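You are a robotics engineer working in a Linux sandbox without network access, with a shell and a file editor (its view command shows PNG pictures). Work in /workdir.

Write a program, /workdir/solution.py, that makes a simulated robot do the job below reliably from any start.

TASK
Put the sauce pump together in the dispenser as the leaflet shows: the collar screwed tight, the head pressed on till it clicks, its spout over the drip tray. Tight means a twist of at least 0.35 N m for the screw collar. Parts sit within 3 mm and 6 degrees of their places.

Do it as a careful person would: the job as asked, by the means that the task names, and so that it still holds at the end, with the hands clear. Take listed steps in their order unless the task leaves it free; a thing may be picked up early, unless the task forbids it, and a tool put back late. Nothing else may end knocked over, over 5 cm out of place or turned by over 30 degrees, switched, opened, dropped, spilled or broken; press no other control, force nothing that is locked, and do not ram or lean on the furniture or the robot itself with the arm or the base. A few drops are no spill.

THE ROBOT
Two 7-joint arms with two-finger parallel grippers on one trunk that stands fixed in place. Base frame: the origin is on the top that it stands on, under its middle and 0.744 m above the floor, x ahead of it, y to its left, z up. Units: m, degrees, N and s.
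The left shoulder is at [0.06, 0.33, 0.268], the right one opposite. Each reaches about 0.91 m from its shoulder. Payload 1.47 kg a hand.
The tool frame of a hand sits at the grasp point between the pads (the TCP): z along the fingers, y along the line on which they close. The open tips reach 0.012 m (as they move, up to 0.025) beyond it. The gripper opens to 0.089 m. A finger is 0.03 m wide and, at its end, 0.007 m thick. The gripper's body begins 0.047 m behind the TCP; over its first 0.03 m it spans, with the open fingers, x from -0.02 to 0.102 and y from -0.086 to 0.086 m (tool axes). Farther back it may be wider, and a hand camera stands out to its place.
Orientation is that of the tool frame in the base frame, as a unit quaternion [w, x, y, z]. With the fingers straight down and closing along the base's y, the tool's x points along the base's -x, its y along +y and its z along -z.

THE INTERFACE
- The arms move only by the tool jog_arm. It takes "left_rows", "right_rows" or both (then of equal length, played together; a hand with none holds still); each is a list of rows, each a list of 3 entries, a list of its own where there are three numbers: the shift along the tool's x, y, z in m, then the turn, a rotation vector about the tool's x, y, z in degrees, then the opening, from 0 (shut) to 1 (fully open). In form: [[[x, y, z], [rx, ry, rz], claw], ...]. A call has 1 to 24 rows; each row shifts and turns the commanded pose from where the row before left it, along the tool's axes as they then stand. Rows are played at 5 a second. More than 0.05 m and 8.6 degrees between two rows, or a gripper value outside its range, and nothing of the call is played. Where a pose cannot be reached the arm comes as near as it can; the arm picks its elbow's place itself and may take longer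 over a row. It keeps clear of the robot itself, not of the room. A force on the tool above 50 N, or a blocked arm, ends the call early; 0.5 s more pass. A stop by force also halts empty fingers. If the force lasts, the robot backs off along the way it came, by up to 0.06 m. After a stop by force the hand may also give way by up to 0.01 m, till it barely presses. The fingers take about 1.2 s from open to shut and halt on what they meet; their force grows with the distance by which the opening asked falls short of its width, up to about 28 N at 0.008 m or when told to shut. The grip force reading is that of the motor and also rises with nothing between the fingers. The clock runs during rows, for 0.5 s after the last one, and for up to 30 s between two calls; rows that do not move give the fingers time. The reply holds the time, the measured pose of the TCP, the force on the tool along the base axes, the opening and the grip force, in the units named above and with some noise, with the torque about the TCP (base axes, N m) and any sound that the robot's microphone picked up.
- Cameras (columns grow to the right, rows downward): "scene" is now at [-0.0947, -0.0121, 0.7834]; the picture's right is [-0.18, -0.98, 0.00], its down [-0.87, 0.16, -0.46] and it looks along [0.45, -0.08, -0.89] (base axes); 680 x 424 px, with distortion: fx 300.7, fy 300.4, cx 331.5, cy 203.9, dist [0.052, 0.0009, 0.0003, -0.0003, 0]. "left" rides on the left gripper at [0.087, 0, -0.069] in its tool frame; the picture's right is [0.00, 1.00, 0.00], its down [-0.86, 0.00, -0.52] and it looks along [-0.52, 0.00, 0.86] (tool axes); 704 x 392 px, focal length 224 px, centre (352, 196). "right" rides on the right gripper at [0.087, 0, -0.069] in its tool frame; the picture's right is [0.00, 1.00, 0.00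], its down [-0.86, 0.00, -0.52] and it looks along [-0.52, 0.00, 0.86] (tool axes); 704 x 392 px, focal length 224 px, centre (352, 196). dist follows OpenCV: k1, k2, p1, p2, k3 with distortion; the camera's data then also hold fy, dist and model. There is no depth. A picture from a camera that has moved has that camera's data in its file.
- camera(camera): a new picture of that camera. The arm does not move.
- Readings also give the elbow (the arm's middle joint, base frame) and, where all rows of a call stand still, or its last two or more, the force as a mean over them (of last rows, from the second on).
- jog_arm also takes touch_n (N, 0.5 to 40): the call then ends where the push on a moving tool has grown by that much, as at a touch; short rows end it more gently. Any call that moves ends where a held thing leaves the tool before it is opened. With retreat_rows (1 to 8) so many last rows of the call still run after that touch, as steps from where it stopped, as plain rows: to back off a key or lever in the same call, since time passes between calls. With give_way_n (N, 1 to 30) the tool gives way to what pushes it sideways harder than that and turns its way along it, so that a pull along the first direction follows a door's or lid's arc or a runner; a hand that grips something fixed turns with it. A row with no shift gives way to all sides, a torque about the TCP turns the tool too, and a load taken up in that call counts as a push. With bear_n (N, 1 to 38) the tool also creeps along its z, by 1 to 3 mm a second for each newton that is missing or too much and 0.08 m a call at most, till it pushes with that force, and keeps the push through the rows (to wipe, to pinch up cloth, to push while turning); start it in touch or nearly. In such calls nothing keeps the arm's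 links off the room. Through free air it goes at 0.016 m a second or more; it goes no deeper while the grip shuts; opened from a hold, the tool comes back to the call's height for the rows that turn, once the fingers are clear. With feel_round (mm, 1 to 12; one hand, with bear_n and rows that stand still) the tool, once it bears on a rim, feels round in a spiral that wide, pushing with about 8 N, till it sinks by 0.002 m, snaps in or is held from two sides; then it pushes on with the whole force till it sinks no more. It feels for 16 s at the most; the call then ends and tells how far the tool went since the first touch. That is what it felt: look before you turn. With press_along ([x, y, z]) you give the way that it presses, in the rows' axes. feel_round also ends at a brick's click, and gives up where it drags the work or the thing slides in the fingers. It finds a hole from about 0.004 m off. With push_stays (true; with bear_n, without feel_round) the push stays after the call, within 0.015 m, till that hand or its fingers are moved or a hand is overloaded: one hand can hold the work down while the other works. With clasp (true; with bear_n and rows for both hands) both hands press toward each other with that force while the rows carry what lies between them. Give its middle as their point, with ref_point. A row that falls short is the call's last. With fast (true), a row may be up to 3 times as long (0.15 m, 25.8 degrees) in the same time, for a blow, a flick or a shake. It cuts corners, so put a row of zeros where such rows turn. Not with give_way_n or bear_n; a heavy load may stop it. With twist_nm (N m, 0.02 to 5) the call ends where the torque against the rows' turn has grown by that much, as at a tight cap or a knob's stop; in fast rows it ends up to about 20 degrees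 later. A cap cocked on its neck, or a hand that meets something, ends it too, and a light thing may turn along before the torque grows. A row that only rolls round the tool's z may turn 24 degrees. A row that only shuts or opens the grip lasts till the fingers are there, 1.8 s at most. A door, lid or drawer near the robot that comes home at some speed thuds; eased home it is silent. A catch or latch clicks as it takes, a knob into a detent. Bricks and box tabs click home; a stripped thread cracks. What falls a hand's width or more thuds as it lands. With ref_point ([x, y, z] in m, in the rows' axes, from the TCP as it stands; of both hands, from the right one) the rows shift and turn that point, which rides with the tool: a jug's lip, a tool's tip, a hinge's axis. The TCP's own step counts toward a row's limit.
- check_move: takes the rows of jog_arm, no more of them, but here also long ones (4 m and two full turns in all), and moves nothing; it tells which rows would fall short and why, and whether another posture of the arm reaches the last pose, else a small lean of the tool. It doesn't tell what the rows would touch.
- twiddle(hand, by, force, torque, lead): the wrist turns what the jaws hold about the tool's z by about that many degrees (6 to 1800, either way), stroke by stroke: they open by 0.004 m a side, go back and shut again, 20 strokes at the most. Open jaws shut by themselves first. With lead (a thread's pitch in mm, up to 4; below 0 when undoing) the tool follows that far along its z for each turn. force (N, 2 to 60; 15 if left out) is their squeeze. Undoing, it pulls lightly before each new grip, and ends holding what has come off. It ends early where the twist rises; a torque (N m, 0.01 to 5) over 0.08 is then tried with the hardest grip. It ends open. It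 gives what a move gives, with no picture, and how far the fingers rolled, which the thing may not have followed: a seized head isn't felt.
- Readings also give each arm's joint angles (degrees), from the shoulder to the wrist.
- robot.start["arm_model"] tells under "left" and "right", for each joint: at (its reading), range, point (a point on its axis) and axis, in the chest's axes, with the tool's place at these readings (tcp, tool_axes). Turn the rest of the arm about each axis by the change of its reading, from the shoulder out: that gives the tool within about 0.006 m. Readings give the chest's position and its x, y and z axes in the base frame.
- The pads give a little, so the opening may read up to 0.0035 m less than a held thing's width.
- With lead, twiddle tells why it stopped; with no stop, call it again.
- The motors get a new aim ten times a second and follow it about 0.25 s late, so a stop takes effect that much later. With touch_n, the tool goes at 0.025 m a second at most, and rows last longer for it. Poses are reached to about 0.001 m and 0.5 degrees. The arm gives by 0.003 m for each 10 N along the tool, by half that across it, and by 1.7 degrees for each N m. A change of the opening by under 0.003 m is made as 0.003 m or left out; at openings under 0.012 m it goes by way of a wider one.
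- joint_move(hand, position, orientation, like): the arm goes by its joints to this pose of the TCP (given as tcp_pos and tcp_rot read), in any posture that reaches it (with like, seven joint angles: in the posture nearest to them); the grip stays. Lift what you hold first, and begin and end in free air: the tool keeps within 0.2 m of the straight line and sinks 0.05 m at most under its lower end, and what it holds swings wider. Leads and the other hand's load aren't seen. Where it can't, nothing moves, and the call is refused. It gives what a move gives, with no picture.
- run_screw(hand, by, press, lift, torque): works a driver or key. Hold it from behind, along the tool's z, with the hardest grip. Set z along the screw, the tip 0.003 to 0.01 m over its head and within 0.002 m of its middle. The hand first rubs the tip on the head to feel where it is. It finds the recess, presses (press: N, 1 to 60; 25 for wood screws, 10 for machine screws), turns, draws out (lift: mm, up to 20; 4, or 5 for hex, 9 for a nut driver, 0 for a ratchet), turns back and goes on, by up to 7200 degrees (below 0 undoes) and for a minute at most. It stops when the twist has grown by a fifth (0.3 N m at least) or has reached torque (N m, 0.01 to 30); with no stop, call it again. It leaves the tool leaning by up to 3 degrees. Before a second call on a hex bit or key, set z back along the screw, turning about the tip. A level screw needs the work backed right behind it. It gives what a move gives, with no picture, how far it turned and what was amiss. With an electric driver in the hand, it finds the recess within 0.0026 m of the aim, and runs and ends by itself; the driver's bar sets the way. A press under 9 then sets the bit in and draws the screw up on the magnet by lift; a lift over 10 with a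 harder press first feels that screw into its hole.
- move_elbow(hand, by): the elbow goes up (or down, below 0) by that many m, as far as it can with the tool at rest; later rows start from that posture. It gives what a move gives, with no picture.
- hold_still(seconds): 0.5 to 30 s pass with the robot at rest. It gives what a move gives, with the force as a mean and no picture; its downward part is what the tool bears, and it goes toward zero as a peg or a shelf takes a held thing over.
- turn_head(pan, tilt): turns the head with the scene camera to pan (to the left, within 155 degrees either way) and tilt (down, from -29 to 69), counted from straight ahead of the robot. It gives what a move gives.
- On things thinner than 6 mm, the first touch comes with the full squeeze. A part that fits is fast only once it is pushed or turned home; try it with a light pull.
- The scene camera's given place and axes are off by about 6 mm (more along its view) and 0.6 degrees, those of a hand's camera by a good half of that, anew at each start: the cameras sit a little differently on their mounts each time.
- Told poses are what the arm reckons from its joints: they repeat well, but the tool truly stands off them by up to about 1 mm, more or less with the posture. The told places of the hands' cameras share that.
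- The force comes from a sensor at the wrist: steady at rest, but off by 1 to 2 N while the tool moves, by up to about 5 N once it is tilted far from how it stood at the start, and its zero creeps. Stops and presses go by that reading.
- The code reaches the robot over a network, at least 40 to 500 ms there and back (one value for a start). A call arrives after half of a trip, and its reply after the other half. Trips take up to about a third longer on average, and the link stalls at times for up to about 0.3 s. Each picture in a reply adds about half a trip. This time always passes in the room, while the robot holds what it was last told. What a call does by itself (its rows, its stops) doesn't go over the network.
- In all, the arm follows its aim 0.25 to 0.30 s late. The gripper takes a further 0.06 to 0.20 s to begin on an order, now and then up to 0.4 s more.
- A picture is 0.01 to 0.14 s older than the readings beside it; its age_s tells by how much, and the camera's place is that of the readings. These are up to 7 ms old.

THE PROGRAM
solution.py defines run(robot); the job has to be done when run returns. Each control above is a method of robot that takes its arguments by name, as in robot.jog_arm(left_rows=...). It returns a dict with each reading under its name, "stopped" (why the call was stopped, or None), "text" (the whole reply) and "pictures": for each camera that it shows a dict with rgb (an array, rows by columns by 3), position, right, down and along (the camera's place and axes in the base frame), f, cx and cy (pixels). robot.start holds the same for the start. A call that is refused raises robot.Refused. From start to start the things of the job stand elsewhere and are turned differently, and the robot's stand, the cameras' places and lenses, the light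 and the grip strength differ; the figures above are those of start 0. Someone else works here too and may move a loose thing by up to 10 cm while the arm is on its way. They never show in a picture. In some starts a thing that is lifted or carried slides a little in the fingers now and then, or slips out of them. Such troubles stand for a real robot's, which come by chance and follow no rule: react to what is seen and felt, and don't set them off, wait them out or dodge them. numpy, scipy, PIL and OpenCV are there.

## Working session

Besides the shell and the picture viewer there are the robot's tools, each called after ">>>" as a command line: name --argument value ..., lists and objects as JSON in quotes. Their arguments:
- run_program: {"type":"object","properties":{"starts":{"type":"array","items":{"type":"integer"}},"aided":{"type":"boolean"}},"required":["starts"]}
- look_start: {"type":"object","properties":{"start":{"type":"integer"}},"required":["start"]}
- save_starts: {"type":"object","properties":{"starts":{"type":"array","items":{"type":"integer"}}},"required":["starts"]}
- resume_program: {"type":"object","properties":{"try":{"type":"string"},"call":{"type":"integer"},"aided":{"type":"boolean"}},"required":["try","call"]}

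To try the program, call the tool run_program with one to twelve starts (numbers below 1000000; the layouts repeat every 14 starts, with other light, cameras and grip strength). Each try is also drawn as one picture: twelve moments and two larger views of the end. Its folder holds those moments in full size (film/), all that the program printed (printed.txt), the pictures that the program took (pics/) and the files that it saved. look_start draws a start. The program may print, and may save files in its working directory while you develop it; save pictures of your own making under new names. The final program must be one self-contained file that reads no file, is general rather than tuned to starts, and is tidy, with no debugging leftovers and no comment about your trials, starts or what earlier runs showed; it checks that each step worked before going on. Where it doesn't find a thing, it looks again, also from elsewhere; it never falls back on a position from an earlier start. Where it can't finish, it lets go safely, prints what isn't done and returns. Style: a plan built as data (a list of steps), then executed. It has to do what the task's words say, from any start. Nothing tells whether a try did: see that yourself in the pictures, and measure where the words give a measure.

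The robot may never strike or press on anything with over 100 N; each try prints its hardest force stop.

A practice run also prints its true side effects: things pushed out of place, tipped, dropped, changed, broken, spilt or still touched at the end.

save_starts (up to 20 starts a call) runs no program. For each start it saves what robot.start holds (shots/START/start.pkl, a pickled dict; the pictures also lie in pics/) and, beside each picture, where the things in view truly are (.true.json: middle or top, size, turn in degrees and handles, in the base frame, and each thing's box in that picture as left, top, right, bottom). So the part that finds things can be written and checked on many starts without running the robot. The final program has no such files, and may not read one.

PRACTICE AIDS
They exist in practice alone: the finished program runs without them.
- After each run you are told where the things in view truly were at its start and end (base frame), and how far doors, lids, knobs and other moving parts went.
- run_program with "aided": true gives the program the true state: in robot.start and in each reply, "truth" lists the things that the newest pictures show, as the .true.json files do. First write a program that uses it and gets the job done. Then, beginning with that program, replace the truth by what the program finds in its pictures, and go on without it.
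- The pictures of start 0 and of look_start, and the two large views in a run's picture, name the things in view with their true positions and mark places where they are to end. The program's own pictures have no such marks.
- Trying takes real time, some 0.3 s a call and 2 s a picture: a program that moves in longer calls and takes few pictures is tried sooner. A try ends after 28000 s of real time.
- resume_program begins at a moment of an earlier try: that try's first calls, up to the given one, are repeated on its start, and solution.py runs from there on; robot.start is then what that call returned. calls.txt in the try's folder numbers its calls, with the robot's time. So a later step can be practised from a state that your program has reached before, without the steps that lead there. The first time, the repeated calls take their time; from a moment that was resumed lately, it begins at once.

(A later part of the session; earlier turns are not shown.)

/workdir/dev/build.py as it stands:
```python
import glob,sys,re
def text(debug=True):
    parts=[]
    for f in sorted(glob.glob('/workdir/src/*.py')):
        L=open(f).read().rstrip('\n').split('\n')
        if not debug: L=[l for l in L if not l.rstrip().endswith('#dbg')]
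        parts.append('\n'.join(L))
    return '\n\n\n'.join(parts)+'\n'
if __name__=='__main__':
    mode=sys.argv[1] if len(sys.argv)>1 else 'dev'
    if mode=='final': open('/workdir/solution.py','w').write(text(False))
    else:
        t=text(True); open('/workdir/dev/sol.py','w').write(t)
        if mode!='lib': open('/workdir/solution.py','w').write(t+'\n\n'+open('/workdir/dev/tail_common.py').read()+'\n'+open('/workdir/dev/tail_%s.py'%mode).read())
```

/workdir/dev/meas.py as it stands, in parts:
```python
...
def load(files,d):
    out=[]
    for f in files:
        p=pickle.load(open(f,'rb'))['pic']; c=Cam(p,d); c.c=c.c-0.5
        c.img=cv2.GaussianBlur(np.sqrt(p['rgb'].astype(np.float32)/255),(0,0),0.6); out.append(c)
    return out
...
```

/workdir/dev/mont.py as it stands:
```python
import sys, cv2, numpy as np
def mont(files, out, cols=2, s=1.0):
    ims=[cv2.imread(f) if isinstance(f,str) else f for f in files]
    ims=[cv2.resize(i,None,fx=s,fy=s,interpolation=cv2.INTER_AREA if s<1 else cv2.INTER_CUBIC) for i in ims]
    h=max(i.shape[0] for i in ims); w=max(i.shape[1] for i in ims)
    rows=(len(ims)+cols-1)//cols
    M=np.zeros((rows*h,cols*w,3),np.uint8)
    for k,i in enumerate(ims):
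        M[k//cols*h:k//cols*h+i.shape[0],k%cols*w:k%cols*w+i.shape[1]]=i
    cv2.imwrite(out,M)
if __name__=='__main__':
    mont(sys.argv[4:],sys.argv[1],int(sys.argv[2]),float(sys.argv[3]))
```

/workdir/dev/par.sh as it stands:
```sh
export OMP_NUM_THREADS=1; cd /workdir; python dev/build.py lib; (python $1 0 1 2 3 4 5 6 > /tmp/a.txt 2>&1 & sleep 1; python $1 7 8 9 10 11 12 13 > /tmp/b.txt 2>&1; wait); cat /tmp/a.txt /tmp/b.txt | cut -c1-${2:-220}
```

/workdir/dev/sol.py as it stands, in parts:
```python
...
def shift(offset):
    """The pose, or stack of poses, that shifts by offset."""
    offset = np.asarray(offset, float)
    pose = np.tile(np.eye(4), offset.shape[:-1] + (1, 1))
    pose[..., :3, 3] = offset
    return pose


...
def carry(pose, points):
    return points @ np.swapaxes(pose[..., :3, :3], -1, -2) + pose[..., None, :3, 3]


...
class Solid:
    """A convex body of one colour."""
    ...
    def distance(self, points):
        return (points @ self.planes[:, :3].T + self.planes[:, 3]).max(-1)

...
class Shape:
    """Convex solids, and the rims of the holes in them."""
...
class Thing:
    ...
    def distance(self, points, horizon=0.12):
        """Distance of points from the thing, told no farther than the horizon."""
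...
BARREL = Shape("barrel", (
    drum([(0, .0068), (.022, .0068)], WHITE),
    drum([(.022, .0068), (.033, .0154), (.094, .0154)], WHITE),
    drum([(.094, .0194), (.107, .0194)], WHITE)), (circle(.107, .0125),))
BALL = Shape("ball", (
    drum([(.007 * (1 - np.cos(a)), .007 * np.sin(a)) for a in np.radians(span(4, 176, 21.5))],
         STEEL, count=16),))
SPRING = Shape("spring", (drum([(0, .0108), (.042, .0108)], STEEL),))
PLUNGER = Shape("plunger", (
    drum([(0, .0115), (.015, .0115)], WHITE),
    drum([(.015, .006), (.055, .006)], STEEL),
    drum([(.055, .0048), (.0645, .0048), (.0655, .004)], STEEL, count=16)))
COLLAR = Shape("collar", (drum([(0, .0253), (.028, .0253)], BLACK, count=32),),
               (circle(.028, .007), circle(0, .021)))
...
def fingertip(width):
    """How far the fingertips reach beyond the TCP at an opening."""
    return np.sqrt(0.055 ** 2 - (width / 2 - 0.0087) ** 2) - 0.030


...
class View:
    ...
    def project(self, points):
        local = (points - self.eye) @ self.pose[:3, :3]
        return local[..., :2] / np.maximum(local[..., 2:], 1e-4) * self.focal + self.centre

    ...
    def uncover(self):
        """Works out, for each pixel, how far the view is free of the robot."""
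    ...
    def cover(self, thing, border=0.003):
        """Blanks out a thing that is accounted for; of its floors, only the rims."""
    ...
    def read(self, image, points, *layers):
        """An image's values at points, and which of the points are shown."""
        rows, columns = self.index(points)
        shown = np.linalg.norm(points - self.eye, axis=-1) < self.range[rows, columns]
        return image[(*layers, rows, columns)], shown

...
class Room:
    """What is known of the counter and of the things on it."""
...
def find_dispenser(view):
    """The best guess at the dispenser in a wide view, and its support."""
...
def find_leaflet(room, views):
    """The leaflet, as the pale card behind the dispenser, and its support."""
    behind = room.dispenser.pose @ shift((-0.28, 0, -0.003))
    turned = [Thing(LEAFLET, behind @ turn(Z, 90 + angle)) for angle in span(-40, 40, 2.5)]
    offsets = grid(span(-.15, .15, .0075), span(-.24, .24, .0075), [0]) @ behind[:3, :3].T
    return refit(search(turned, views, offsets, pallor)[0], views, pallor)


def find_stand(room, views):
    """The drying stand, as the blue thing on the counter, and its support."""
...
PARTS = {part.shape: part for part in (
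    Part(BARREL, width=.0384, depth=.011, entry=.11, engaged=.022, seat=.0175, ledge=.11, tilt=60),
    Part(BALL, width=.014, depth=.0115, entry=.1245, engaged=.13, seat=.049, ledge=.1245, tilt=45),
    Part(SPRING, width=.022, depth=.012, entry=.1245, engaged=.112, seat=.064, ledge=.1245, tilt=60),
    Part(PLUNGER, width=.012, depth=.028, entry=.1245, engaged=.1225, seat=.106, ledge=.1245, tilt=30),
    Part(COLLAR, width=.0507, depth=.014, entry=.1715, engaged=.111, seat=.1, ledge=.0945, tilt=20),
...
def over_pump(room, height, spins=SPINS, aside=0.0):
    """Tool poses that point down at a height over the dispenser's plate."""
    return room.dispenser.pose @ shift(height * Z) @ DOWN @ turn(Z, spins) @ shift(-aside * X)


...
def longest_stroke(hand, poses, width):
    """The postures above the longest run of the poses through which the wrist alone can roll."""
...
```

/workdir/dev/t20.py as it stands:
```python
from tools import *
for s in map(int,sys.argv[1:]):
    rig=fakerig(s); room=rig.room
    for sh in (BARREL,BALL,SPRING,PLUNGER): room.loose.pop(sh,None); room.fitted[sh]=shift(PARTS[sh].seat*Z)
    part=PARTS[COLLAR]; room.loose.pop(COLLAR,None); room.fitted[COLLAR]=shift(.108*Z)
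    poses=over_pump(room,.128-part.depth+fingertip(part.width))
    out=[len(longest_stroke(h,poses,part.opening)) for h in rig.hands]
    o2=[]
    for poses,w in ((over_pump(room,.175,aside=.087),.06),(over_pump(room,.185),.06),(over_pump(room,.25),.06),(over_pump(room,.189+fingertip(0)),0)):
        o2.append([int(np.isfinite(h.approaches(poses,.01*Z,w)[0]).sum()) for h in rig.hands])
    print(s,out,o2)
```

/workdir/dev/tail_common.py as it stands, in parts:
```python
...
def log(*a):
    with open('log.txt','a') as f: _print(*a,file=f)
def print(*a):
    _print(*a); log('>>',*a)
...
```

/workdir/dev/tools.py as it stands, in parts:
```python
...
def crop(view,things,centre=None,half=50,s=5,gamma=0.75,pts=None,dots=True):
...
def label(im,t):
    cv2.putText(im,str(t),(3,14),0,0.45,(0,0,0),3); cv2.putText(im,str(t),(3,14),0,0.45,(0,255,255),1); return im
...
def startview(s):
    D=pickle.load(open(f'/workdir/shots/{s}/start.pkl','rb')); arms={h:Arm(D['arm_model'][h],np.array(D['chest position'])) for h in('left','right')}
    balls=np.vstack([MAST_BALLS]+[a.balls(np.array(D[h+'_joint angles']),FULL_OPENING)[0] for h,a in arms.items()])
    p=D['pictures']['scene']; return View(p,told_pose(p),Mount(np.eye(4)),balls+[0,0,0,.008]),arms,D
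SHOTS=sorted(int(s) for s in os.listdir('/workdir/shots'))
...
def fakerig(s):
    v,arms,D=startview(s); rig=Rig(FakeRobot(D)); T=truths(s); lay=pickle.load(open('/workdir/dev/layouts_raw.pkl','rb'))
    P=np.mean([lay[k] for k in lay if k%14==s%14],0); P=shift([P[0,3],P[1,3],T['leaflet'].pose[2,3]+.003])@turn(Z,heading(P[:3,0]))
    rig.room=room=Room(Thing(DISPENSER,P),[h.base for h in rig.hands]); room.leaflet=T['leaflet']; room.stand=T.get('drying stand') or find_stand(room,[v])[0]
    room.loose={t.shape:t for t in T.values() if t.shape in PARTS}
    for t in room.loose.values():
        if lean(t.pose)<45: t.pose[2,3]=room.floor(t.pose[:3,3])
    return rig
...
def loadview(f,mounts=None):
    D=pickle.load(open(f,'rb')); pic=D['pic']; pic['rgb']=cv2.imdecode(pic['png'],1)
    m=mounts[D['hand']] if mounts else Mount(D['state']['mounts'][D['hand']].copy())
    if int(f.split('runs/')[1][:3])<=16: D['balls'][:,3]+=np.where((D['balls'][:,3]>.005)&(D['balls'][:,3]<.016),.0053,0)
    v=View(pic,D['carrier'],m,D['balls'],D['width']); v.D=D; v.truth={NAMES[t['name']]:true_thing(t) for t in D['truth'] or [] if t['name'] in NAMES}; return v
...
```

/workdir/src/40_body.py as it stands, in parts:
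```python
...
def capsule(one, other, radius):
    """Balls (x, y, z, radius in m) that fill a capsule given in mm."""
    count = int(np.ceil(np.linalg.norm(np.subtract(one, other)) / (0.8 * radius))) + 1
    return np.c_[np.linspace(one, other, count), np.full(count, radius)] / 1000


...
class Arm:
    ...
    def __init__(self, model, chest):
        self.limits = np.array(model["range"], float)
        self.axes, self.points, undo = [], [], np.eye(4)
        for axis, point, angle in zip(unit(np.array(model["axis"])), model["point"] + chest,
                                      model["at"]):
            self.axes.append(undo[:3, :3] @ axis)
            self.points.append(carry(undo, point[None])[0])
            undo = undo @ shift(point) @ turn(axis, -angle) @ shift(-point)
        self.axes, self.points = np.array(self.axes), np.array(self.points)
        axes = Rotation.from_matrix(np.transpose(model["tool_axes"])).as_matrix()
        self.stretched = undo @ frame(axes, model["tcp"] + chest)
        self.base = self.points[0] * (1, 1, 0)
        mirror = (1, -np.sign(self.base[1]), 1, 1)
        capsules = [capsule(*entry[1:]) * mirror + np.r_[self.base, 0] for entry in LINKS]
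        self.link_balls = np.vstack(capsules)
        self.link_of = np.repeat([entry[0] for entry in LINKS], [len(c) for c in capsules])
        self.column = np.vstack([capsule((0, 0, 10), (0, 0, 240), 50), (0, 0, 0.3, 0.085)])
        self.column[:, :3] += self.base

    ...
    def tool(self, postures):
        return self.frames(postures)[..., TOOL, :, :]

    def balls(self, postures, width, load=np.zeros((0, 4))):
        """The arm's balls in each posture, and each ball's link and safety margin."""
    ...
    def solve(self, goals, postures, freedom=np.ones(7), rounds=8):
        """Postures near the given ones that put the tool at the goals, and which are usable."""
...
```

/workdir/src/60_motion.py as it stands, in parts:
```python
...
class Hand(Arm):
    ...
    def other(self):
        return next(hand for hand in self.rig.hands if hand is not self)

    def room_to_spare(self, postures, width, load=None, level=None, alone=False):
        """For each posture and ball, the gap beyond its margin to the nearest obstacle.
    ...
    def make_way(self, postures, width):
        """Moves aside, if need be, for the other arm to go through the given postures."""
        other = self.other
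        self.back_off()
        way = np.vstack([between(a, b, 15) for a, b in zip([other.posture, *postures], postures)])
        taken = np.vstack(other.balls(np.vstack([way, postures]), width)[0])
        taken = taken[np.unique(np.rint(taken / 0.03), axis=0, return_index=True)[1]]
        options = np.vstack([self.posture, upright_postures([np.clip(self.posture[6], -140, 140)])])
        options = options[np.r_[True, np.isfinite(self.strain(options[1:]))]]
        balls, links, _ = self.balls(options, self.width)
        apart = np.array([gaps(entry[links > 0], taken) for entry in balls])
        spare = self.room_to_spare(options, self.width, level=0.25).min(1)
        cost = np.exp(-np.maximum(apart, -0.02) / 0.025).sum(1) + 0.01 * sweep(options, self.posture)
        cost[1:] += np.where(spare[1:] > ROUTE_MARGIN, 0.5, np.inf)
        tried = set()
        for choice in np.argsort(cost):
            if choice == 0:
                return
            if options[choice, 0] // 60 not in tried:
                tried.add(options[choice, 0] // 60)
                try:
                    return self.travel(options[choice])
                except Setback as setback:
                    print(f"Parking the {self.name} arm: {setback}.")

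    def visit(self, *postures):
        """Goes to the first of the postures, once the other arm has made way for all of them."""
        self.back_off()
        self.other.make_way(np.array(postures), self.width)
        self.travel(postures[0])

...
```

View /workdir/shots/12/pics/000_scene.png

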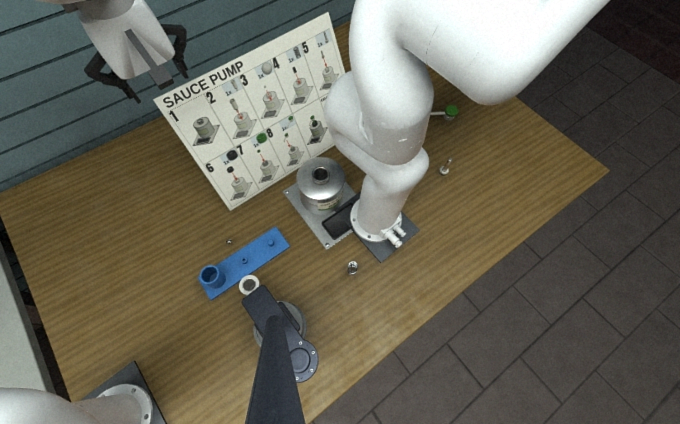

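```bash
cd /workdir && python - <<'EOF'
def sub(f,a,b,n=1):
    t=open(f).read(); assert t.count(a)>=1,(f,a); open(f,'w').write(t.replace(a,b,n))
sub('src/40_body.py',"self.column = np.vstack([capsule((0, 0, 10), (0, 0, 240), 50), (0, 0, 0.3, 0.085)])","self.column = np.vstack([capsule((0, 0, 10), (0, 0, 240), 50), (0, 0, 0.28, 0.068)])")
sub('src/60_motion.py','''        taken = np.vstack(other.balls(np.vstack([way, postures]), width)[0])
''','''        ends = np.vstack(other.balls(postures, width)[0])
        taken = np.vstack([*other.balls(way, width)[0], ends, ends - (0, 0, 0.06, 0)])
''')
EOF
cat > dev/t21.py <<'EOF'
from tools import *
rig=fakerig(12); room=rig.room
for sh in (BARREL,BALL,SPRING,PLUNGER): room.loose.pop(sh,None); room.fitted[sh]=shift(PARTS[sh].seat*Z)
part=PARTS[COLLAR]; room.loose.pop(COLLAR,None); room.fitted[COLLAR]=shift(.108*Z)
poses=over_pump(room,.128-part.depth+fingertip(part.width))
h=rig.hands[0]; P=np.array(longest_stroke(h,poses,part.opening)); print(P.round())
t=time.time(); h.visit(*P); print(time.time()-t,h.other.posture)
for dz in (0,.025,.05):
    Q,ok=h.solve(shift(-dz*Z)@h.tool(P),P); print((h.room_to_spare(Q,part.opening).min(1)*1000).round(1))
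EOF
python dev/t21.py; bash dev/par.sh dev/t20.py | grep "^12"
```

```text
[[ 77.  30.  -0.  83.   0.  67. 105.]
 [ 77.  30.  -0.  83.   0.  67.  90.]
 [ 77.  30.  -0.  83.   0.  67.  75.]
 [ 77.  30.  -0.  83.   0.  67.  60.]
 [ 77.  30.  -0.  83.   0.  67.  45.]
 [ 77.  30.  -0.  83.   0.  67.  30.]
 [ 77.  30.  -0.  83.   0.  67.  15.]
 [ 77.  30.  -0.  83.   0.  67.  -0.]
 [ 77.  30.  -0.  83.   0.  67. -15.]
 [ 77.  30.  -0.  83.   0.  67. -30.]]
0.8108477592468262 [-160.    30.    -0.    50.    -0.   100.    92.3]
[25.  24.6 26.  26.  25.5 17.5 13.6 13.2 17.9  6.9]
[6.7 6.7 6.7 6.7 6.7 6.7 6.7 6.7 6.7 6.7]
[2.9 2.9 2.9 2.9 2.9 2.9 2.9 2.9 2.9 2.9]
12 [10, 0] [[14, 9], [18, 0], [16, 21], [18, 18]]
```

```bash
cd /workdir && python dev/build.py a && cat > dev/lg.sh <<'EOF'
for d in "$@"; do echo "== $d"; grep -E "${P:-errand|in hand|fitted|lowered|inspect|stroke|>>|Error}" $d/log.txt | cut -c1-${W:-170}; grep -A12 Traceback $d/printed.txt; done
EOF
```

```text
(no output)
```

>>> run_program --starts '[4,12]' --aided true

```text
start 4: the program ran to its end; ended at 409 s after 282 calls; force stops 0; side effects: none; picture: runs/019_start4/film.png
truly, at the start (base frame, m): pump barrel middle [0.281, -0.149, 0.046], turned 128.0 degrees; valve ball middle [0.396, 0.025, -0.001], turned 69.0 degrees; pump spring middle [0.419, -0.243, 0.013], turned -110.0 degrees; pump plunger middle [0.668, -0.075, 0.025], turned -165.0 degrees; portion ring middle [0.692, -0.199, -0.001], turned -39.0 degrees; screw collar middle [0.553, -0.333, 0.006], turned -47.0 degrees; pump head middle [0.684, -0.321, 0.007], turned 21.0 degrees; sauce pump leaflet middle [0.437, 0.159, 0.125], turned -5.0 degrees; drying stand middle [0.248, -0.063, 0.023], turned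 -11.0 degrees
truly, at the end (base frame, m): pump barrel middle [0.496, -0.074, 0.066], turned 146.0 degrees; valve ball middle [0.496, -0.074, 0.051], turned 106.0 degrees; pump spring middle [0.496, -0.073, 0.08], turned -101.0 degrees; portion ring middle [0.496, -0.073, 0.13], turned -20.0 degrees; screw collar middle [0.496, -0.074, 0.109], turned 144.0 degrees; pump head middle [0.49, -0.107, 0.17], turned -10.0 degrees; sauce pump leaflet middle [0.437, 0.159, 0.125], turned -5.0 degrees; drying stand middle [0.248, -0.063, 0.023], turned -11.0 degrees

start 12: the program ran to its end; ended at 269 s after 147 calls; force stops 0; side effects: none; picture: runs/019_start12/film.png
truly, at the start (base frame, m): pump barrel middle [0.09, -0.003, 0.048], turned -29.0 degrees; valve ball middle [0.236, -0.017, 0.001], turned -74.0 degrees; pump spring middle [-0.002, -0.201, 0.015], turned 68.0 degrees; pump plunger middle [0.047, -0.559, 0.027], turned -129.0 degrees; portion ring middle [0.233, -0.474, 0.001], turned 162.0 degrees; screw collar middle [0.259, -0.56, 0.008], turned -141.0 degrees; pump head middle [0.186, -0.68, 0.009], turned 143.0 degrees; sauce pump leaflet middle [0.393, -0.275, 0.127], turned -92.0 degrees; drying stand middle [0.172, -0.02, 0.025], turned -93.0 degrees
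truly, at the end (base frame, m): pump barrel middle [0.196, -0.266, 0.068], turned -44.0 degrees; pump spring middle [0.283, -0.176, 0.015], turned -126.0 degrees; pump plunger middle [0.047, -0.559, 0.027], turned -129.0 degrees; portion ring middle [0.233, -0.474, 0.001], turned 162.0 degrees; screw collar middle [0.259, -0.56, 0.008], turned -141.0 degrees; sauce pump leaflet middle [0.393, -0.275, 0.127], turned -92.0 degrees; drying stand middle [0.172, -0.02, 0.025], turned -93.0 degrees
SETBACK the left arm was stopped on its way: stopped (left hand): the held thing left the tool; the commanded pose is now the measured one
```

```bash
cd /workdir && bash dev/lg.sh runs/019_start4 runs/019_start12; grep -E "push |twist|turned" runs/019_start4/log.txt | cut -c1-170; tail -22 runs/019_start12/log.txt | cut -c1-200
```

```text
== runs/019_start4
errand barrel left True 1.7 [ 65.  12.   0. 105.   0.  63.  20.] [43. 24.  0. 81.  0. 75. 17.]
   in hand ('err', [0.0, -0.7, 1.3], 'lean 0.2/0', '') 0.0387
   lowered to 0.0166 of 0.01598522739757091 0.022
   inspect barrel 0.5 ([0.0, -0.0, 1.0], [0.0, 0.0, 0.0]) ('err', [1.2, -0.1, 0.2], 'lean 0.0/0', '')
   inspect ball -0.22 ([0.0, 0.0, 0.0], [0.0, 0.0, 0.0]) ('err', [100.6, -99.4, 52.4], 'lean 0.0/0', '')
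errand ball left True 2.2 [ 42.   6.   0. 130.   0.  45.  57.] [43. 27.  0. 90.  0. 64. 62.]
   in hand ('err', [2.4, 0.1, -0.5], 'lean 0.7/1', '') 0.0141
   lowered to 0.1237 of 0.1242521991884109 0.13
   inspect ball 0.13 ([0.0, -0.0, 19.5], [0.0, -0.0, 0.0]) ('err', [1.4, 0.0, 0.4], 'lean 0.0/83', '')
errand spring left True 2.0 [58. 48.  0. 60. -0. 72. 88.] [43. 25.  0. 87.  0. 68. 92.]
   in hand ('err', [0.0, 1.3, 0.3], 'lean 0.4/0', '') 0.0211
   lowered to 0.0966 of 0.09616329824460493 0.112
   inspect spring 0.64 ([0.0, -0.0, 20.0], [0.0, 0.0, 0.0]) ('err', [0.5, -0.8, 0.5], 'lean 0.0/0', '')
errand plunger right True 1.7 [  23.   42.    0.   68.   -0.   69. -112.] [  30.    8.    0.  110.    0.   62. -109.]
   in hand ('err', [0.8, 0.3, -0.4], 'lean 0.0/0', '') 0.0122
   lowered to 0.1197 of 0.104 0.1225
   inspect plunger 0.36 ([-0.0, 0.0, -1.0], [0.0, 0.0, 0.0]) ('err', [-0.4, 0.4, -0.8], 'lean 0.0/0', '')
errand collar right True 2.2 [ -1.  12.   0. 120.  -0.  48. -91.] [ 30.   7.   0. 108.   0.  65. -79.]
   in hand ('err', [-0.2, 0.4, 1.1], 'lean 0.3/0', '') 0.0509
   lowered to 0.1071 of 0.098 0.111
   inspect collar 0.42 ([0.0, -0.0, 7.5], [-0.0, -0.0, -0.0]) ('err', [-0.3, 0.3, -8.2], 'lean 0.0/0', '')
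   stroke right 14
   inspect collar 0.38 ([-0.0, 0.0, -2.0], [-0.0, 0.0, -0.0]) ('err', [-0.3, 0.2, -0.4], 'lean 0.0/0', '')
errand portion ring right True 2.6 [ 12.  41.   0.  76.  -0.  63. -48.] [ 30.   7.   0. 109.   0.  64. -49.]
   in hand ('err', [-0.2, -0.3, 1.2], 'lean 0.3/0', '') 0.0243
   lowered to 0.1279 of 0.1275312951570862 0.131
   inspect portion ring 0.34 ([-0.0, 0.0, -0.5], [0.0, 0.0, 0.0]) ('err', [1.1, 0.3, -0.3], 'lean 0.0/0', '')
errand head right True 1.2 [   4.   33.    0.   88.   -0.   59. -109.] [ 30.   7.   0. 108.   0.  66. -49.]
   in hand ('err', [0.1, -0.1, 0.9], 'lean 0.1/0', 'yaw -0') 0.0358
   lowered to 0.1657 of 0.158 0.174
   inspect head 0.58 ([-0.0, 0.0, -1.5], [0.0, -0.0, -0.0]) ('err', [-0.1, -0.6, -0.8], 'lean 0.0/1', 'yaw -1')
== runs/019_start12
errand barrel left True 2.6 [ 54. -26.  22. 143.  11.  62.  69.] [77. 28. -0. 74. -0. 77. 59.]
   in hand ('err', [1.0, 0.3, 0.7], 'lean 0.6/1', '') 0.0389
   lowered to 0.0174 of 0.016597902341494344 0.022
   inspect barrel 0.44 ([-0.0, -0.0, 0.5], [-0.0, 0.0, -0.0]) ('err', [0.7, -1.4, -1.2], 'lean 0.0/0', '')
   inspect ball -0.13 ([0.0, -0.0, 19.0], [0.0, 0.0, 0.0]) ('err', [-40.9, -250.2, 51.5], 'lean 0.0/0', '')
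errand ball left True 2.4 [ 63.  -6.  -0. 143.   0.  43.  18.] [77. 30. -0. 84.  0. 66. 59.]
   in hand ('err', [0.4, -0.3, 0.5], 'lean 0.1/0', '') 0.0139
   lowered to 0.1234 of 0.12370375442434073 0.13
   inspect ball -0.02 ([0.0, -0.0, 19.0], [-0.0, -0.0, -0.0]) ('err', [-0.6, -1.0, 0.4], 'lean 0.0/72', '')
errand spring left True 2.8 [  65.   20.   35.  109.  -14.   55. -104.] [77. 29. -0. 81.  0. 70. 59.]
>> SETBACK the left arm was stopped on its way: stopped (left hand): the held thing left the tool; the commanded pose is now the measured one
   push 0.0015 0.0013 of 0.0137 [-0.1 -0.1 -0.8] [] None
   push 0.003 0.0028 of 0.0137 [ 0.   0.  -0.5] [] None
   push 0.0045 0.0029 of 0.0137 [-0.1 -0.4  1.9] [] None
   push 0.006 0.0029 of 0.0137 [-1.1 -0.9  4.6] [] None
   push 0.0075 0.0039 of 0.0137 [-1.8 -1.7  6.4] [] None
   push 0.009 0.005 of 0.0137 [-2.  -1.3  6.4] [] None
   push 0.0105 0.0071 of 0.0137 [-1.8 -1.1  6.4] [] None
   push 0.012 0.0083 of 0.0137 [-1.3  0.   5.8] [] None
   push 0.0135 0.01 of 0.0137 [-0.5 -1.2  6.3] [] None
   push 0.015 0.0111 of 0.0137 [-1.6 -1.1  6.1] [] None
   push 0.0165 0.013 of 0.0137 [-1.  -1.2  6.2] [] None
   push 0.018 0.0132 of 0.0137 [-2.6 -1.6  8.3] [] None
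   turned [0.0011 0.0013 0.1421] [ 50.  14. -21. 117.   6.  51.  97.] [ 1.3 -2.4  0.3] [-0.05 -0.28  0.06] None
   turned [0.0007 0.0007 0.141 ] [ 47.  13. -17. 117.   5.  50.  98.] [ 1.4 -2.3  0.4] [-0.01 -0.03  0.05] None
   turned [0.0008 0.0009 0.1395] [ 47.  14. -17. 117.   5.  50.  98.] [ 1.1 -2.1  0.6] [ 0.01 -0.03  0.07] None
   turned [0.0011 0.001  0.1382] [ 47.  14. -18. 117.   5.  50.  97.] [ 0.8 -1.8  1. ] [-0.07 -0.05  0.06] None
   turned [-0.0009  0.0008  0.1376] [ 35.  13.  -4. 117.   1.  50. -41.] [-2.9  1.1  1. ] [ 0.05 -0.77 -0.54] stopped in row 7 (right hand): the torque grew by the amount
   twist [-0.31 -0.66  0.12]
   twist [0.05 0.58 0.64]
   push 0.0015 -0.0002 of 0.0057 [-0.5 -0.1 -2.9] [] None
   push 0.003 -0.0002 of 0.0057 [-1.1 -0.5  1.7] [] None
   push 0.0045 -0.0001 of 0.0057 [-0.8 -0.4  4.2] [] None
   push 0.006 0.0001 of 0.0057 [-0.7 -1.   6.8] [] None
   push 0.0075 0.0001 of 0.0057 [-0.9 -0.4  7.9] [] None
   push 0.009 0.0002 of 0.0057 [-1.4 -0.7  9.4] [] None
   push 0.0105 0.001 of 0.0057 [-2.2 -1.3 11.8] [] None
   push 0.012 0.001 of 0.0057 [-2.3 -1.4 13.5] [] None
   push 0.0135 0.0014 of 0.0057 [-2.4 -2.1 15. ] [] None
   push 0.015 0.0018 of 0.0057 [-2.7 -1.5 16.2] [] None
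   push 0.0165 0.0053 of 0.0057 [-2.2 -2.4 13.6] ['snap'] None
   travel right [157. -10.   3.  90.  -1. 100. -80.] [-6.6 -0.1  5.5  0.   1.2 -0.  -1.2] None
   travel right [160. -30.   0.  90.   0. 120. -80.] [-5.  -0.3  2.3  0.3  1.4 -0.2 -2.4] None
   travel right [140. -30.   0.  70.   0. 140. -80.] [-3.4 -0.2  0.8  0.1  0.9 -0.2 -1.9] None
   travel right [100. -30.   0.  70.   0. 140. -80.] [-2.2 -0.2  0.6  0.3  0.6 -0.2 -1. ] None
   travel left [ 70.  -6.   5. 115.   0.  71.  -3.] [-0.5 -0.2  0.5  0.2  0.1 -0.3 -0.1] None
   travel left [ 67.   7.  20. 112.  -7.  63. -53.] [-1.2  0.2  1.4 -0.2 -0.5  0.2  0.1] None
   travel left [  65.   20.   35.  109.  -14.   55. -104.] [-0.3  0.2  0.5 -0.1 -0.5  0.   0.4] None
   picture 23 left pick spring t=249 cpu=51
   review spring 0.6 [ 0.6 -0.6  0.3] ('err', [0.2, -1.0, -0.6], 'lean 0.0/0', '')
   glide [-0.7  0.1 72.7] off [-0.8  0.4  0.1] [-0.  -0.1 -0.3] F [ 0.  -0.3 -0.1] q [  66.   28.   33.  112.  -21.   46. -100.]  
   picture 24 left pick spring t=252 cpu=51
   review spring 0.62 [0. 0. 0.] ('err', [0.2, -1.0, -0.6], 'lean 0.0/0', '')
   glide [-0.7 -0.5 10.8] off [ 0.4 -0.1  0.7] [0.2 0.3 0.2] F [-0.2 -0.4  0.1] q [ 67.  29.  32. 112. -21.  45. -99.]  
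   glide [ 0.3 -0.1 16.7] off [-0.4 -0.2 -0.2] [-0.1 -0.1 -0.3] F [0. 0. 0.] q [ 68.  31.  31. 112. -23.  43. -98.]  
   gripped spring 0.0215 27.9 [-0.2 -0.1 -0.2]
   picture 25 left grip spring t=258 cpu=51
   glide [ -0.  -0. -12.] off [-0.3  0.   0.5] [-0.  0. -0.] F [ 0.  -0.1 -0.4] q [ 67.  30.  32. 112. -22.  44. -98.]  
   glide [ -0.2  -0.1 -88. ] off [ 0.7  0.3 -0.3] [-0.  0. -0.] F [-0.1  0.3 -0.4] q [  63.   21.   37.  108.  -15.   56. -103.]  
   travel left [ 72.  16.  19. 119.  -8.  48. -52.] [-2.6  0.4  2.9 -0.2 -1.2  0.4  0.8] None
   travel left [ 80.  10.   0. 130.   0.  40.   0.] [-2.3 -0.2  2.3  0.2 -0.7 -0.2  0.6] None
   travel left [ 76.  12.  -0. 101.   0.  67.  57.] [ 2.1 -0.7 -1.5  4.7  0.5 -4.8 -9.5] stopped (left hand): the held thing left the tool; the commanded pose is now the measured one
>> SETBACK the left arm was stopped on its way: stopped (left hand): the held thing left the tool; the commanded pose is now the measured one
```

View /workdir/runs/019_start4/film.png

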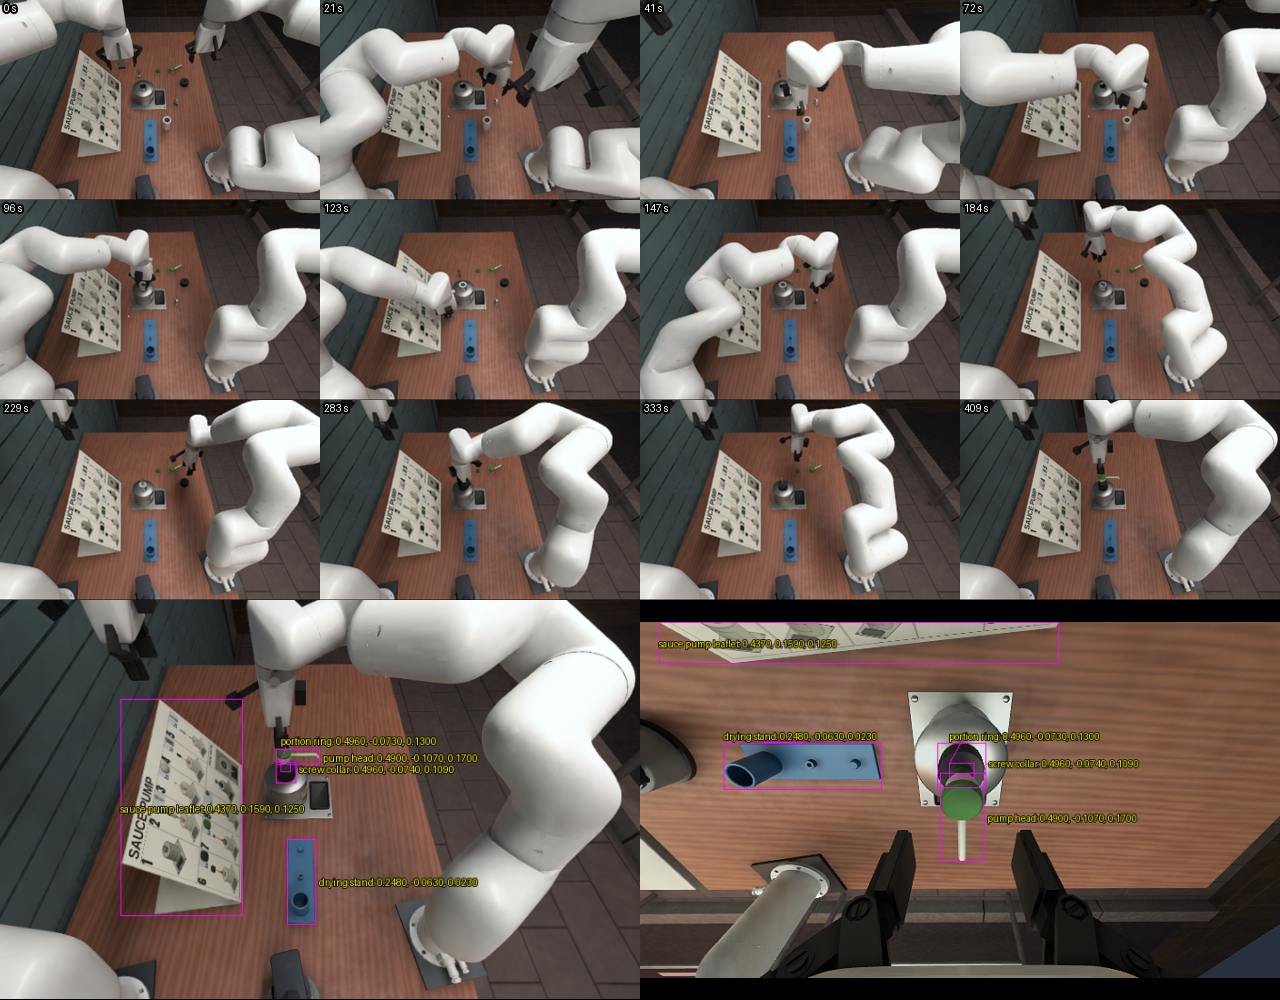

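```bash
cd /workdir && cat > dev/t22.py <<'EOF'
from tools import *
rig=fakerig(12); h=rig.hands[0]; room=rig.room
for q in ([80,10,0,130,0,40,0],[78.1,11.3,-1.5,105.7,.5,62.2,47.5],[76,12,0,101,0,67,57]):
    T=h.tool(np.array(q,float)); print(T[:3,3], room.distance(T[:3,3]+np.outer([0,.02,.05],T[:3,2])))
EOF
python dev/t22.py; cat runs/019_start12/printed.txt; tail -4 runs/019_start12/calls.txt; python - <<'EOF'
import sys; sys.path.insert(0,'/workdir/dev')
from mont import mont
import glob
F=sorted(glob.glob('/workdir/runs/019_start12/film/*')); print(F)
EOF
```

```text
[ 0.1395 -0.1211  0.0881] [0.0781 0.0581 0.0361]
[ 0.1808 -0.1846  0.213 ] [0.12   0.0855 0.0647]
[ 0.189  -0.1879  0.2345] [0.12  0.107 0.077]
SETBACK the left arm was stopped on its way: stopped (left hand): the held thing left the tool; the commanded pose is now the measured one
144 261.3 s jog_arm
145 264.6 s joint_move
146 266.6 s joint_move
147 268.8 s joint_move
['/workdir/runs/019_start12/film/00_0s.png', '/workdir/runs/019_start12/film/01_16s.png', '/workdir/runs/019_start12/film/02_33s.png', '/workdir/runs/019_start12/film/03_43s.png', '/workdir/runs/019_start12/film/04_79s.png', '/workdir/runs/019_start12/film/05_101s.png', '/workdir/runs/019_start12/film/06_122s.png', '/workdir/runs/019_start12/film/07_148s.png', '/workdir/runs/019_start12/film/08_176s.png', '/workdir/runs/019_start12/film/09_197s.png', '/workdir/runs/019_start12/film/10_233s.png', '/workdir/runs/019_start12/film/11_269s.png']
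```

```bash
cd /workdir && cat > dev/t23.py <<'EOF'
from tools import *
ims=[]
for d in sys.argv[1:]:
    for f in sorted(glob.glob(d+'/v???.pkl')):
        D=pickle.load(open(f,'rb'))
        if D['tag'] in ('check ball','check spring') and 'runs/017' not in d or D['tag'].startswith('bore'):
            v=loadview(f); P=D['state']['dispenser']
            c=v.project(carry(P,np.array([[0,0,.06]]))[0]); b=Thing(BALL,P@shift(.049*Z))
            ims.append(label(crop(v,[b],c,half=36,s=3.4,gamma=.6,dots=False),d[5:]+' '+D['tag'][-6:]))
mont(ims,'v/a.png',6)
EOF
python dev/t23.py runs/017_start4 runs/017_start17 runs/019_start4 runs/019_start12
```

```text
(no output)
```

View /workdir/v/a.png

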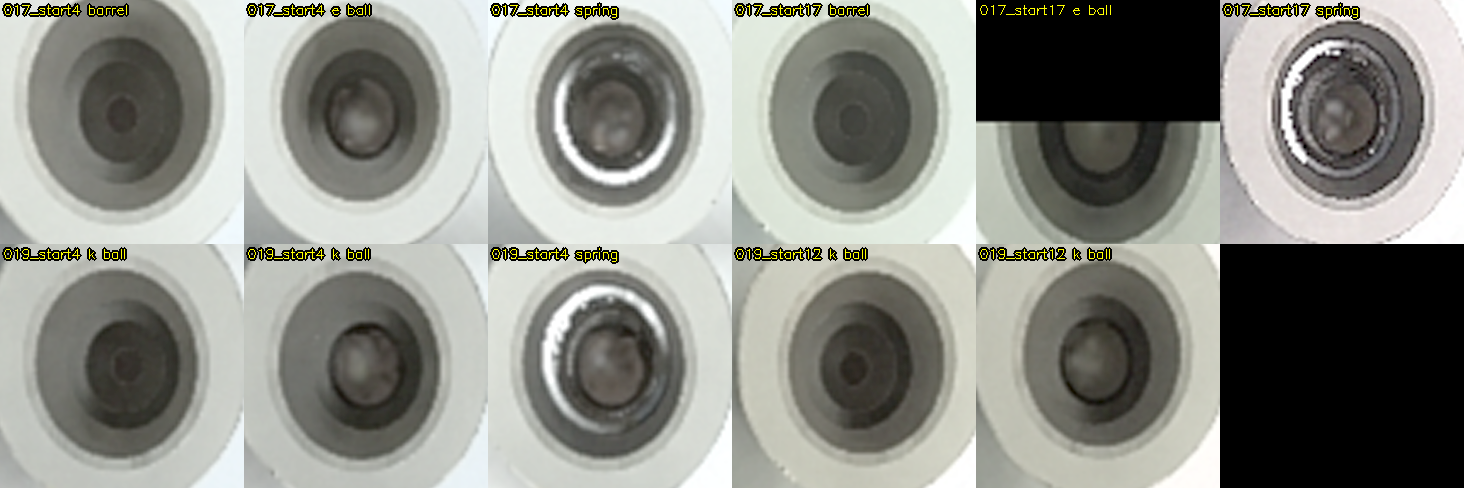

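```bash
cd /workdir && cat dev/t6.py && bash dev/par.sh dev/t6.py 140 | head -50
```

```text
from tools import *
ims=[]; out={}
for s in (map(int,sys.argv[1:]) if len(sys.argv)>1 else SHOTS):
    t0=time.time(); v,arms,D=startview(s); T=truths(s)
    d,sc=find_dispenser(v); t1=time.time(); room=Room(d,[a.base for a in arms.values()])
    room.leaflet,sl=find_leaflet(room,[v]); room.stand,ss=find_stand(room,[v])
    def err(a,b):
        if a is None or b is None: return None
        E=inverse(b.pose)@a.pose; return (E[:3,3]*1000).round().tolist(),round(float(heading(E[:3,0])),1)
    print(s,s%14,'D %.2f'%sc,d.pose[:3,3].round(3),round(heading(d.pose[:3,0]),1),'L %.2f'%sl,err(room.leaflet,T['leaflet']),'S %.2f'%ss,err(room.stand,T.get('drying stand')),'%.1f %.1f'%(t1-t0,time.time()-t1),flush=True)
    im=crop(v,[t for t in (d,room.leaflet,room.stand) if t],(340,212),(340,212),1); im[v.range<2]//=2; ims.append(label(im,s))
    out[s]=d.pose
pickle.dump(out,open('dev/layouts_raw.pkl','wb'))
mont(ims[:9],'v/a.png',3,0.95)
if len(ims)>9: mont(ims[9:18],'v/b.png',3,0.95)
0 0 D 0.53 [ 0.308 -0.084 -0.   ] -165.5 L 0.60 ([5.0, 11.0, 2.0], -2.7) S 0.45 ([4.0, -1.0, 1.0], -1.2) 1.8 3.2
1 1 D 0.51 [ 0.33  -0.181 -0.   ] -147.9 L 0.53 ([-1.0, -5.0, 6.0], 1.7) S 0.44 ([5.0, -8.0, 5.0], -0.1) 1.7 3.2
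2 2 D 0.47 [ 0.367 -0.221 -0.   ] -135.4 L 0.68 ([10.0, 4.0, 1.0], 0.2) S 0.40 ([12.0, -1.0, 1.0], 0.7) 1.8 3.2
3 3 D 0.47 [ 0.4  -0.21 -0.  ] -127.3 L 0.52 ([3.0, 7.0, 7.0], -0.9) S 0.43 ([-3.0, -5.0, 7.0], 0.0) 1.7 3.3
4 4 D 0.50 [ 0.482 -0.064 -0.   ] -100.4 L 0.52 ([-9.0, 28.0, 5.0], -0.1) S 0.46 ([-16.0, 5.0, 5.0], 0.7) 1.6 3.2
5 5 D 0.52 [0.524 0.121 0.   ] 103.4 L 0.45 ([4.0, 13.0, 2.0], -0.5) S 0.47 None 1.7 3.1
6 6 D 0.50 [ 0.334  0.136 -0.   ] 123.0 L 0.69 ([-6.0, -5.0, 5.0], 0.3) S 0.47 ([3.0, -9.0, 4.0], -0.1) 1.7 3.2
7 7 D 0.54 [0.412 0.083 0.   ] 103.2 L 0.52 ([-10.0, 17.0, 3.0], 0.9) S 0.48 ([-3.0, -6.0, 4.0], 1.1) 1.7 3.3
8 8 D 0.45 [ 0.564 -0.082 -0.   ] -97.7 L 0.53 ([-7.0, 3.0, 3.0], -0.5) S 0.41 ([-8.0, 2.0, 3.0], -0.5) 1.7 3.2
9 9 D 0.56 [ 0.239  0.133 -0.   ] 136.5 L 0.44 ([9.0, 21.0, -2.0], 0.6) S 0.42 ([16.0, 5.0, -3.0], 0.2) 1.7 3.2
10 10 D 0.52 [ 0.278 -0.092 -0.   ] -143.0 L 0.50 ([-3.0, 14.0, -0.0], -1.5) S 0.39 None 1.6 3.1
11 11 D 0.44 [ 0.318 -0.149 -0.   ] -144.5 L 0.48 ([-13.0, 0.0, 3.0], 0.0) S 0.40 None 1.7 3.1
12 12 D 0.45 [ 0.198 -0.258 -0.   ] 177.4 L 0.53 ([-9.0, 19.0, 3.0], -0.3) S 0.45 ([-9.0, 3.0, 3.0], 0.4) 1.5 3.1
13 13 D 0.48 [ 0.269 -0.092 -0.   ] -137.7 L 0.64 ([1.0, 5.0, 7.0], -0.3) S 0.38 None 1.7 3.2
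```

```bash
cd /workdir && export OMP_NUM_THREADS=1 && cat > dev/t24.py <<'EOF'
from tools import *
for s in SHOTS[::2]:
    v,arms,D=startview(s); d,sc=find_dispenser(v); room=Room(d,[a.base for a in arms.values()])
    l,sl=find_leaflet(room,[v]); st,ss=find_stand(room,[v])
    v.cover(l); _,fl=find_leaflet(room,[v]); v.uncover()
    v.cover(st,.01); _,fs=find_stand(room,[v]); v.uncover()
    for c in d.shape.solids: v.cover(Thing(Shape('x',(Solid(c.corners,None,.01),)),d.pose),.01)
    _,fd=find_dispenser(v); print(s,'false D %.2f L %.2f S %.2f'%(fd,fl,fs),flush=True)
EOF
(python dev/t6.py > /tmp/a.txt 2>&1 & sleep 1; python dev/t24.py > /tmp/b.txt 2>&1; wait); awk '{for(i=1;i<=NF;i++) if($i=="D"||$i=="L"||$i=="S") printf "%s%s ",$i,$(i+1); printf "| "}' /tmp/a.txt; echo; cat /tmp/b.txt | tr '\n' ';'
```

```text
D0.53 L0.60 S0.45 | D0.51 L0.53 S0.44 | D0.47 L0.68 S0.40 | D0.47 L0.52 S0.43 | D0.50 L0.52 S0.46 | D0.52 L0.45 S0.47 | D0.50 L0.69 S0.47 | D0.54 L0.52 S0.48 | D0.45 L0.53 S0.41 | D0.56 L0.44 S0.42 | D0.52 L0.50 S0.39 | D0.44 L0.48 S0.40 | D0.45 L0.53 S0.45 | D0.48 L0.64 S0.38 | D0.53 L0.43 S0.45 | D0.48 L0.55 S0.41 | D0.40 L0.44 S0.37 | D0.46 L0.46 S0.41 | D0.48 L0.58 S0.45 | D0.50 L0.51 S0.47 | D0.55 L0.43 S0.49 | D0.55 L0.48 S0.45 | D0.48 L0.38 S0.41 | D0.56 L0.51 S0.42 | D0.54 L0.35 S0.43 | D0.51 L0.50 S0.39 | D0.41 L0.52 S0.42 | D0.55 L0.57 S0.36 | D0.51 L0.57 S0.45 | D0.53 L0.58 S0.49 | D0.52 L0.55 S0.46 | D0.53 L0.48 S0.46 | D0.43 L0.58 S0.43 | D0.51 L0.47 S0.47 | 
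0 false D 0.23 L 0.15 S 0.16;2 false D 0.22 L 0.05 S 0.00;4 false D 0.21 L 0.39 S 0.00;6 false D 0.27 L 0.18 S 0.00;8 false D 0.31 L 0.24 S 0.00;10 false D 0.22 L 0.15 S 0.12;12 false D 0.20 L 0.15 S 0.17;14 false D 0.22 L 0.27 S 0.17;16 false D 0.27 L 0.41 S 0.00;18 false D 0.22 L 0.21 S 0.00;20 false D 0.26 L 0.10 S 0.00;22 false D 0.20 L 0.03 S 0.00;24 false D 0.21 L 0.42 S 0.14;26 false D 0.19 L 0.28 S 0.15;28 false D 0.24 L 0.41 S 0.15;35 false D 0.24 L 0.18 S 0.00;1006 false D 0.20 L 0.29 S 0.16;
```

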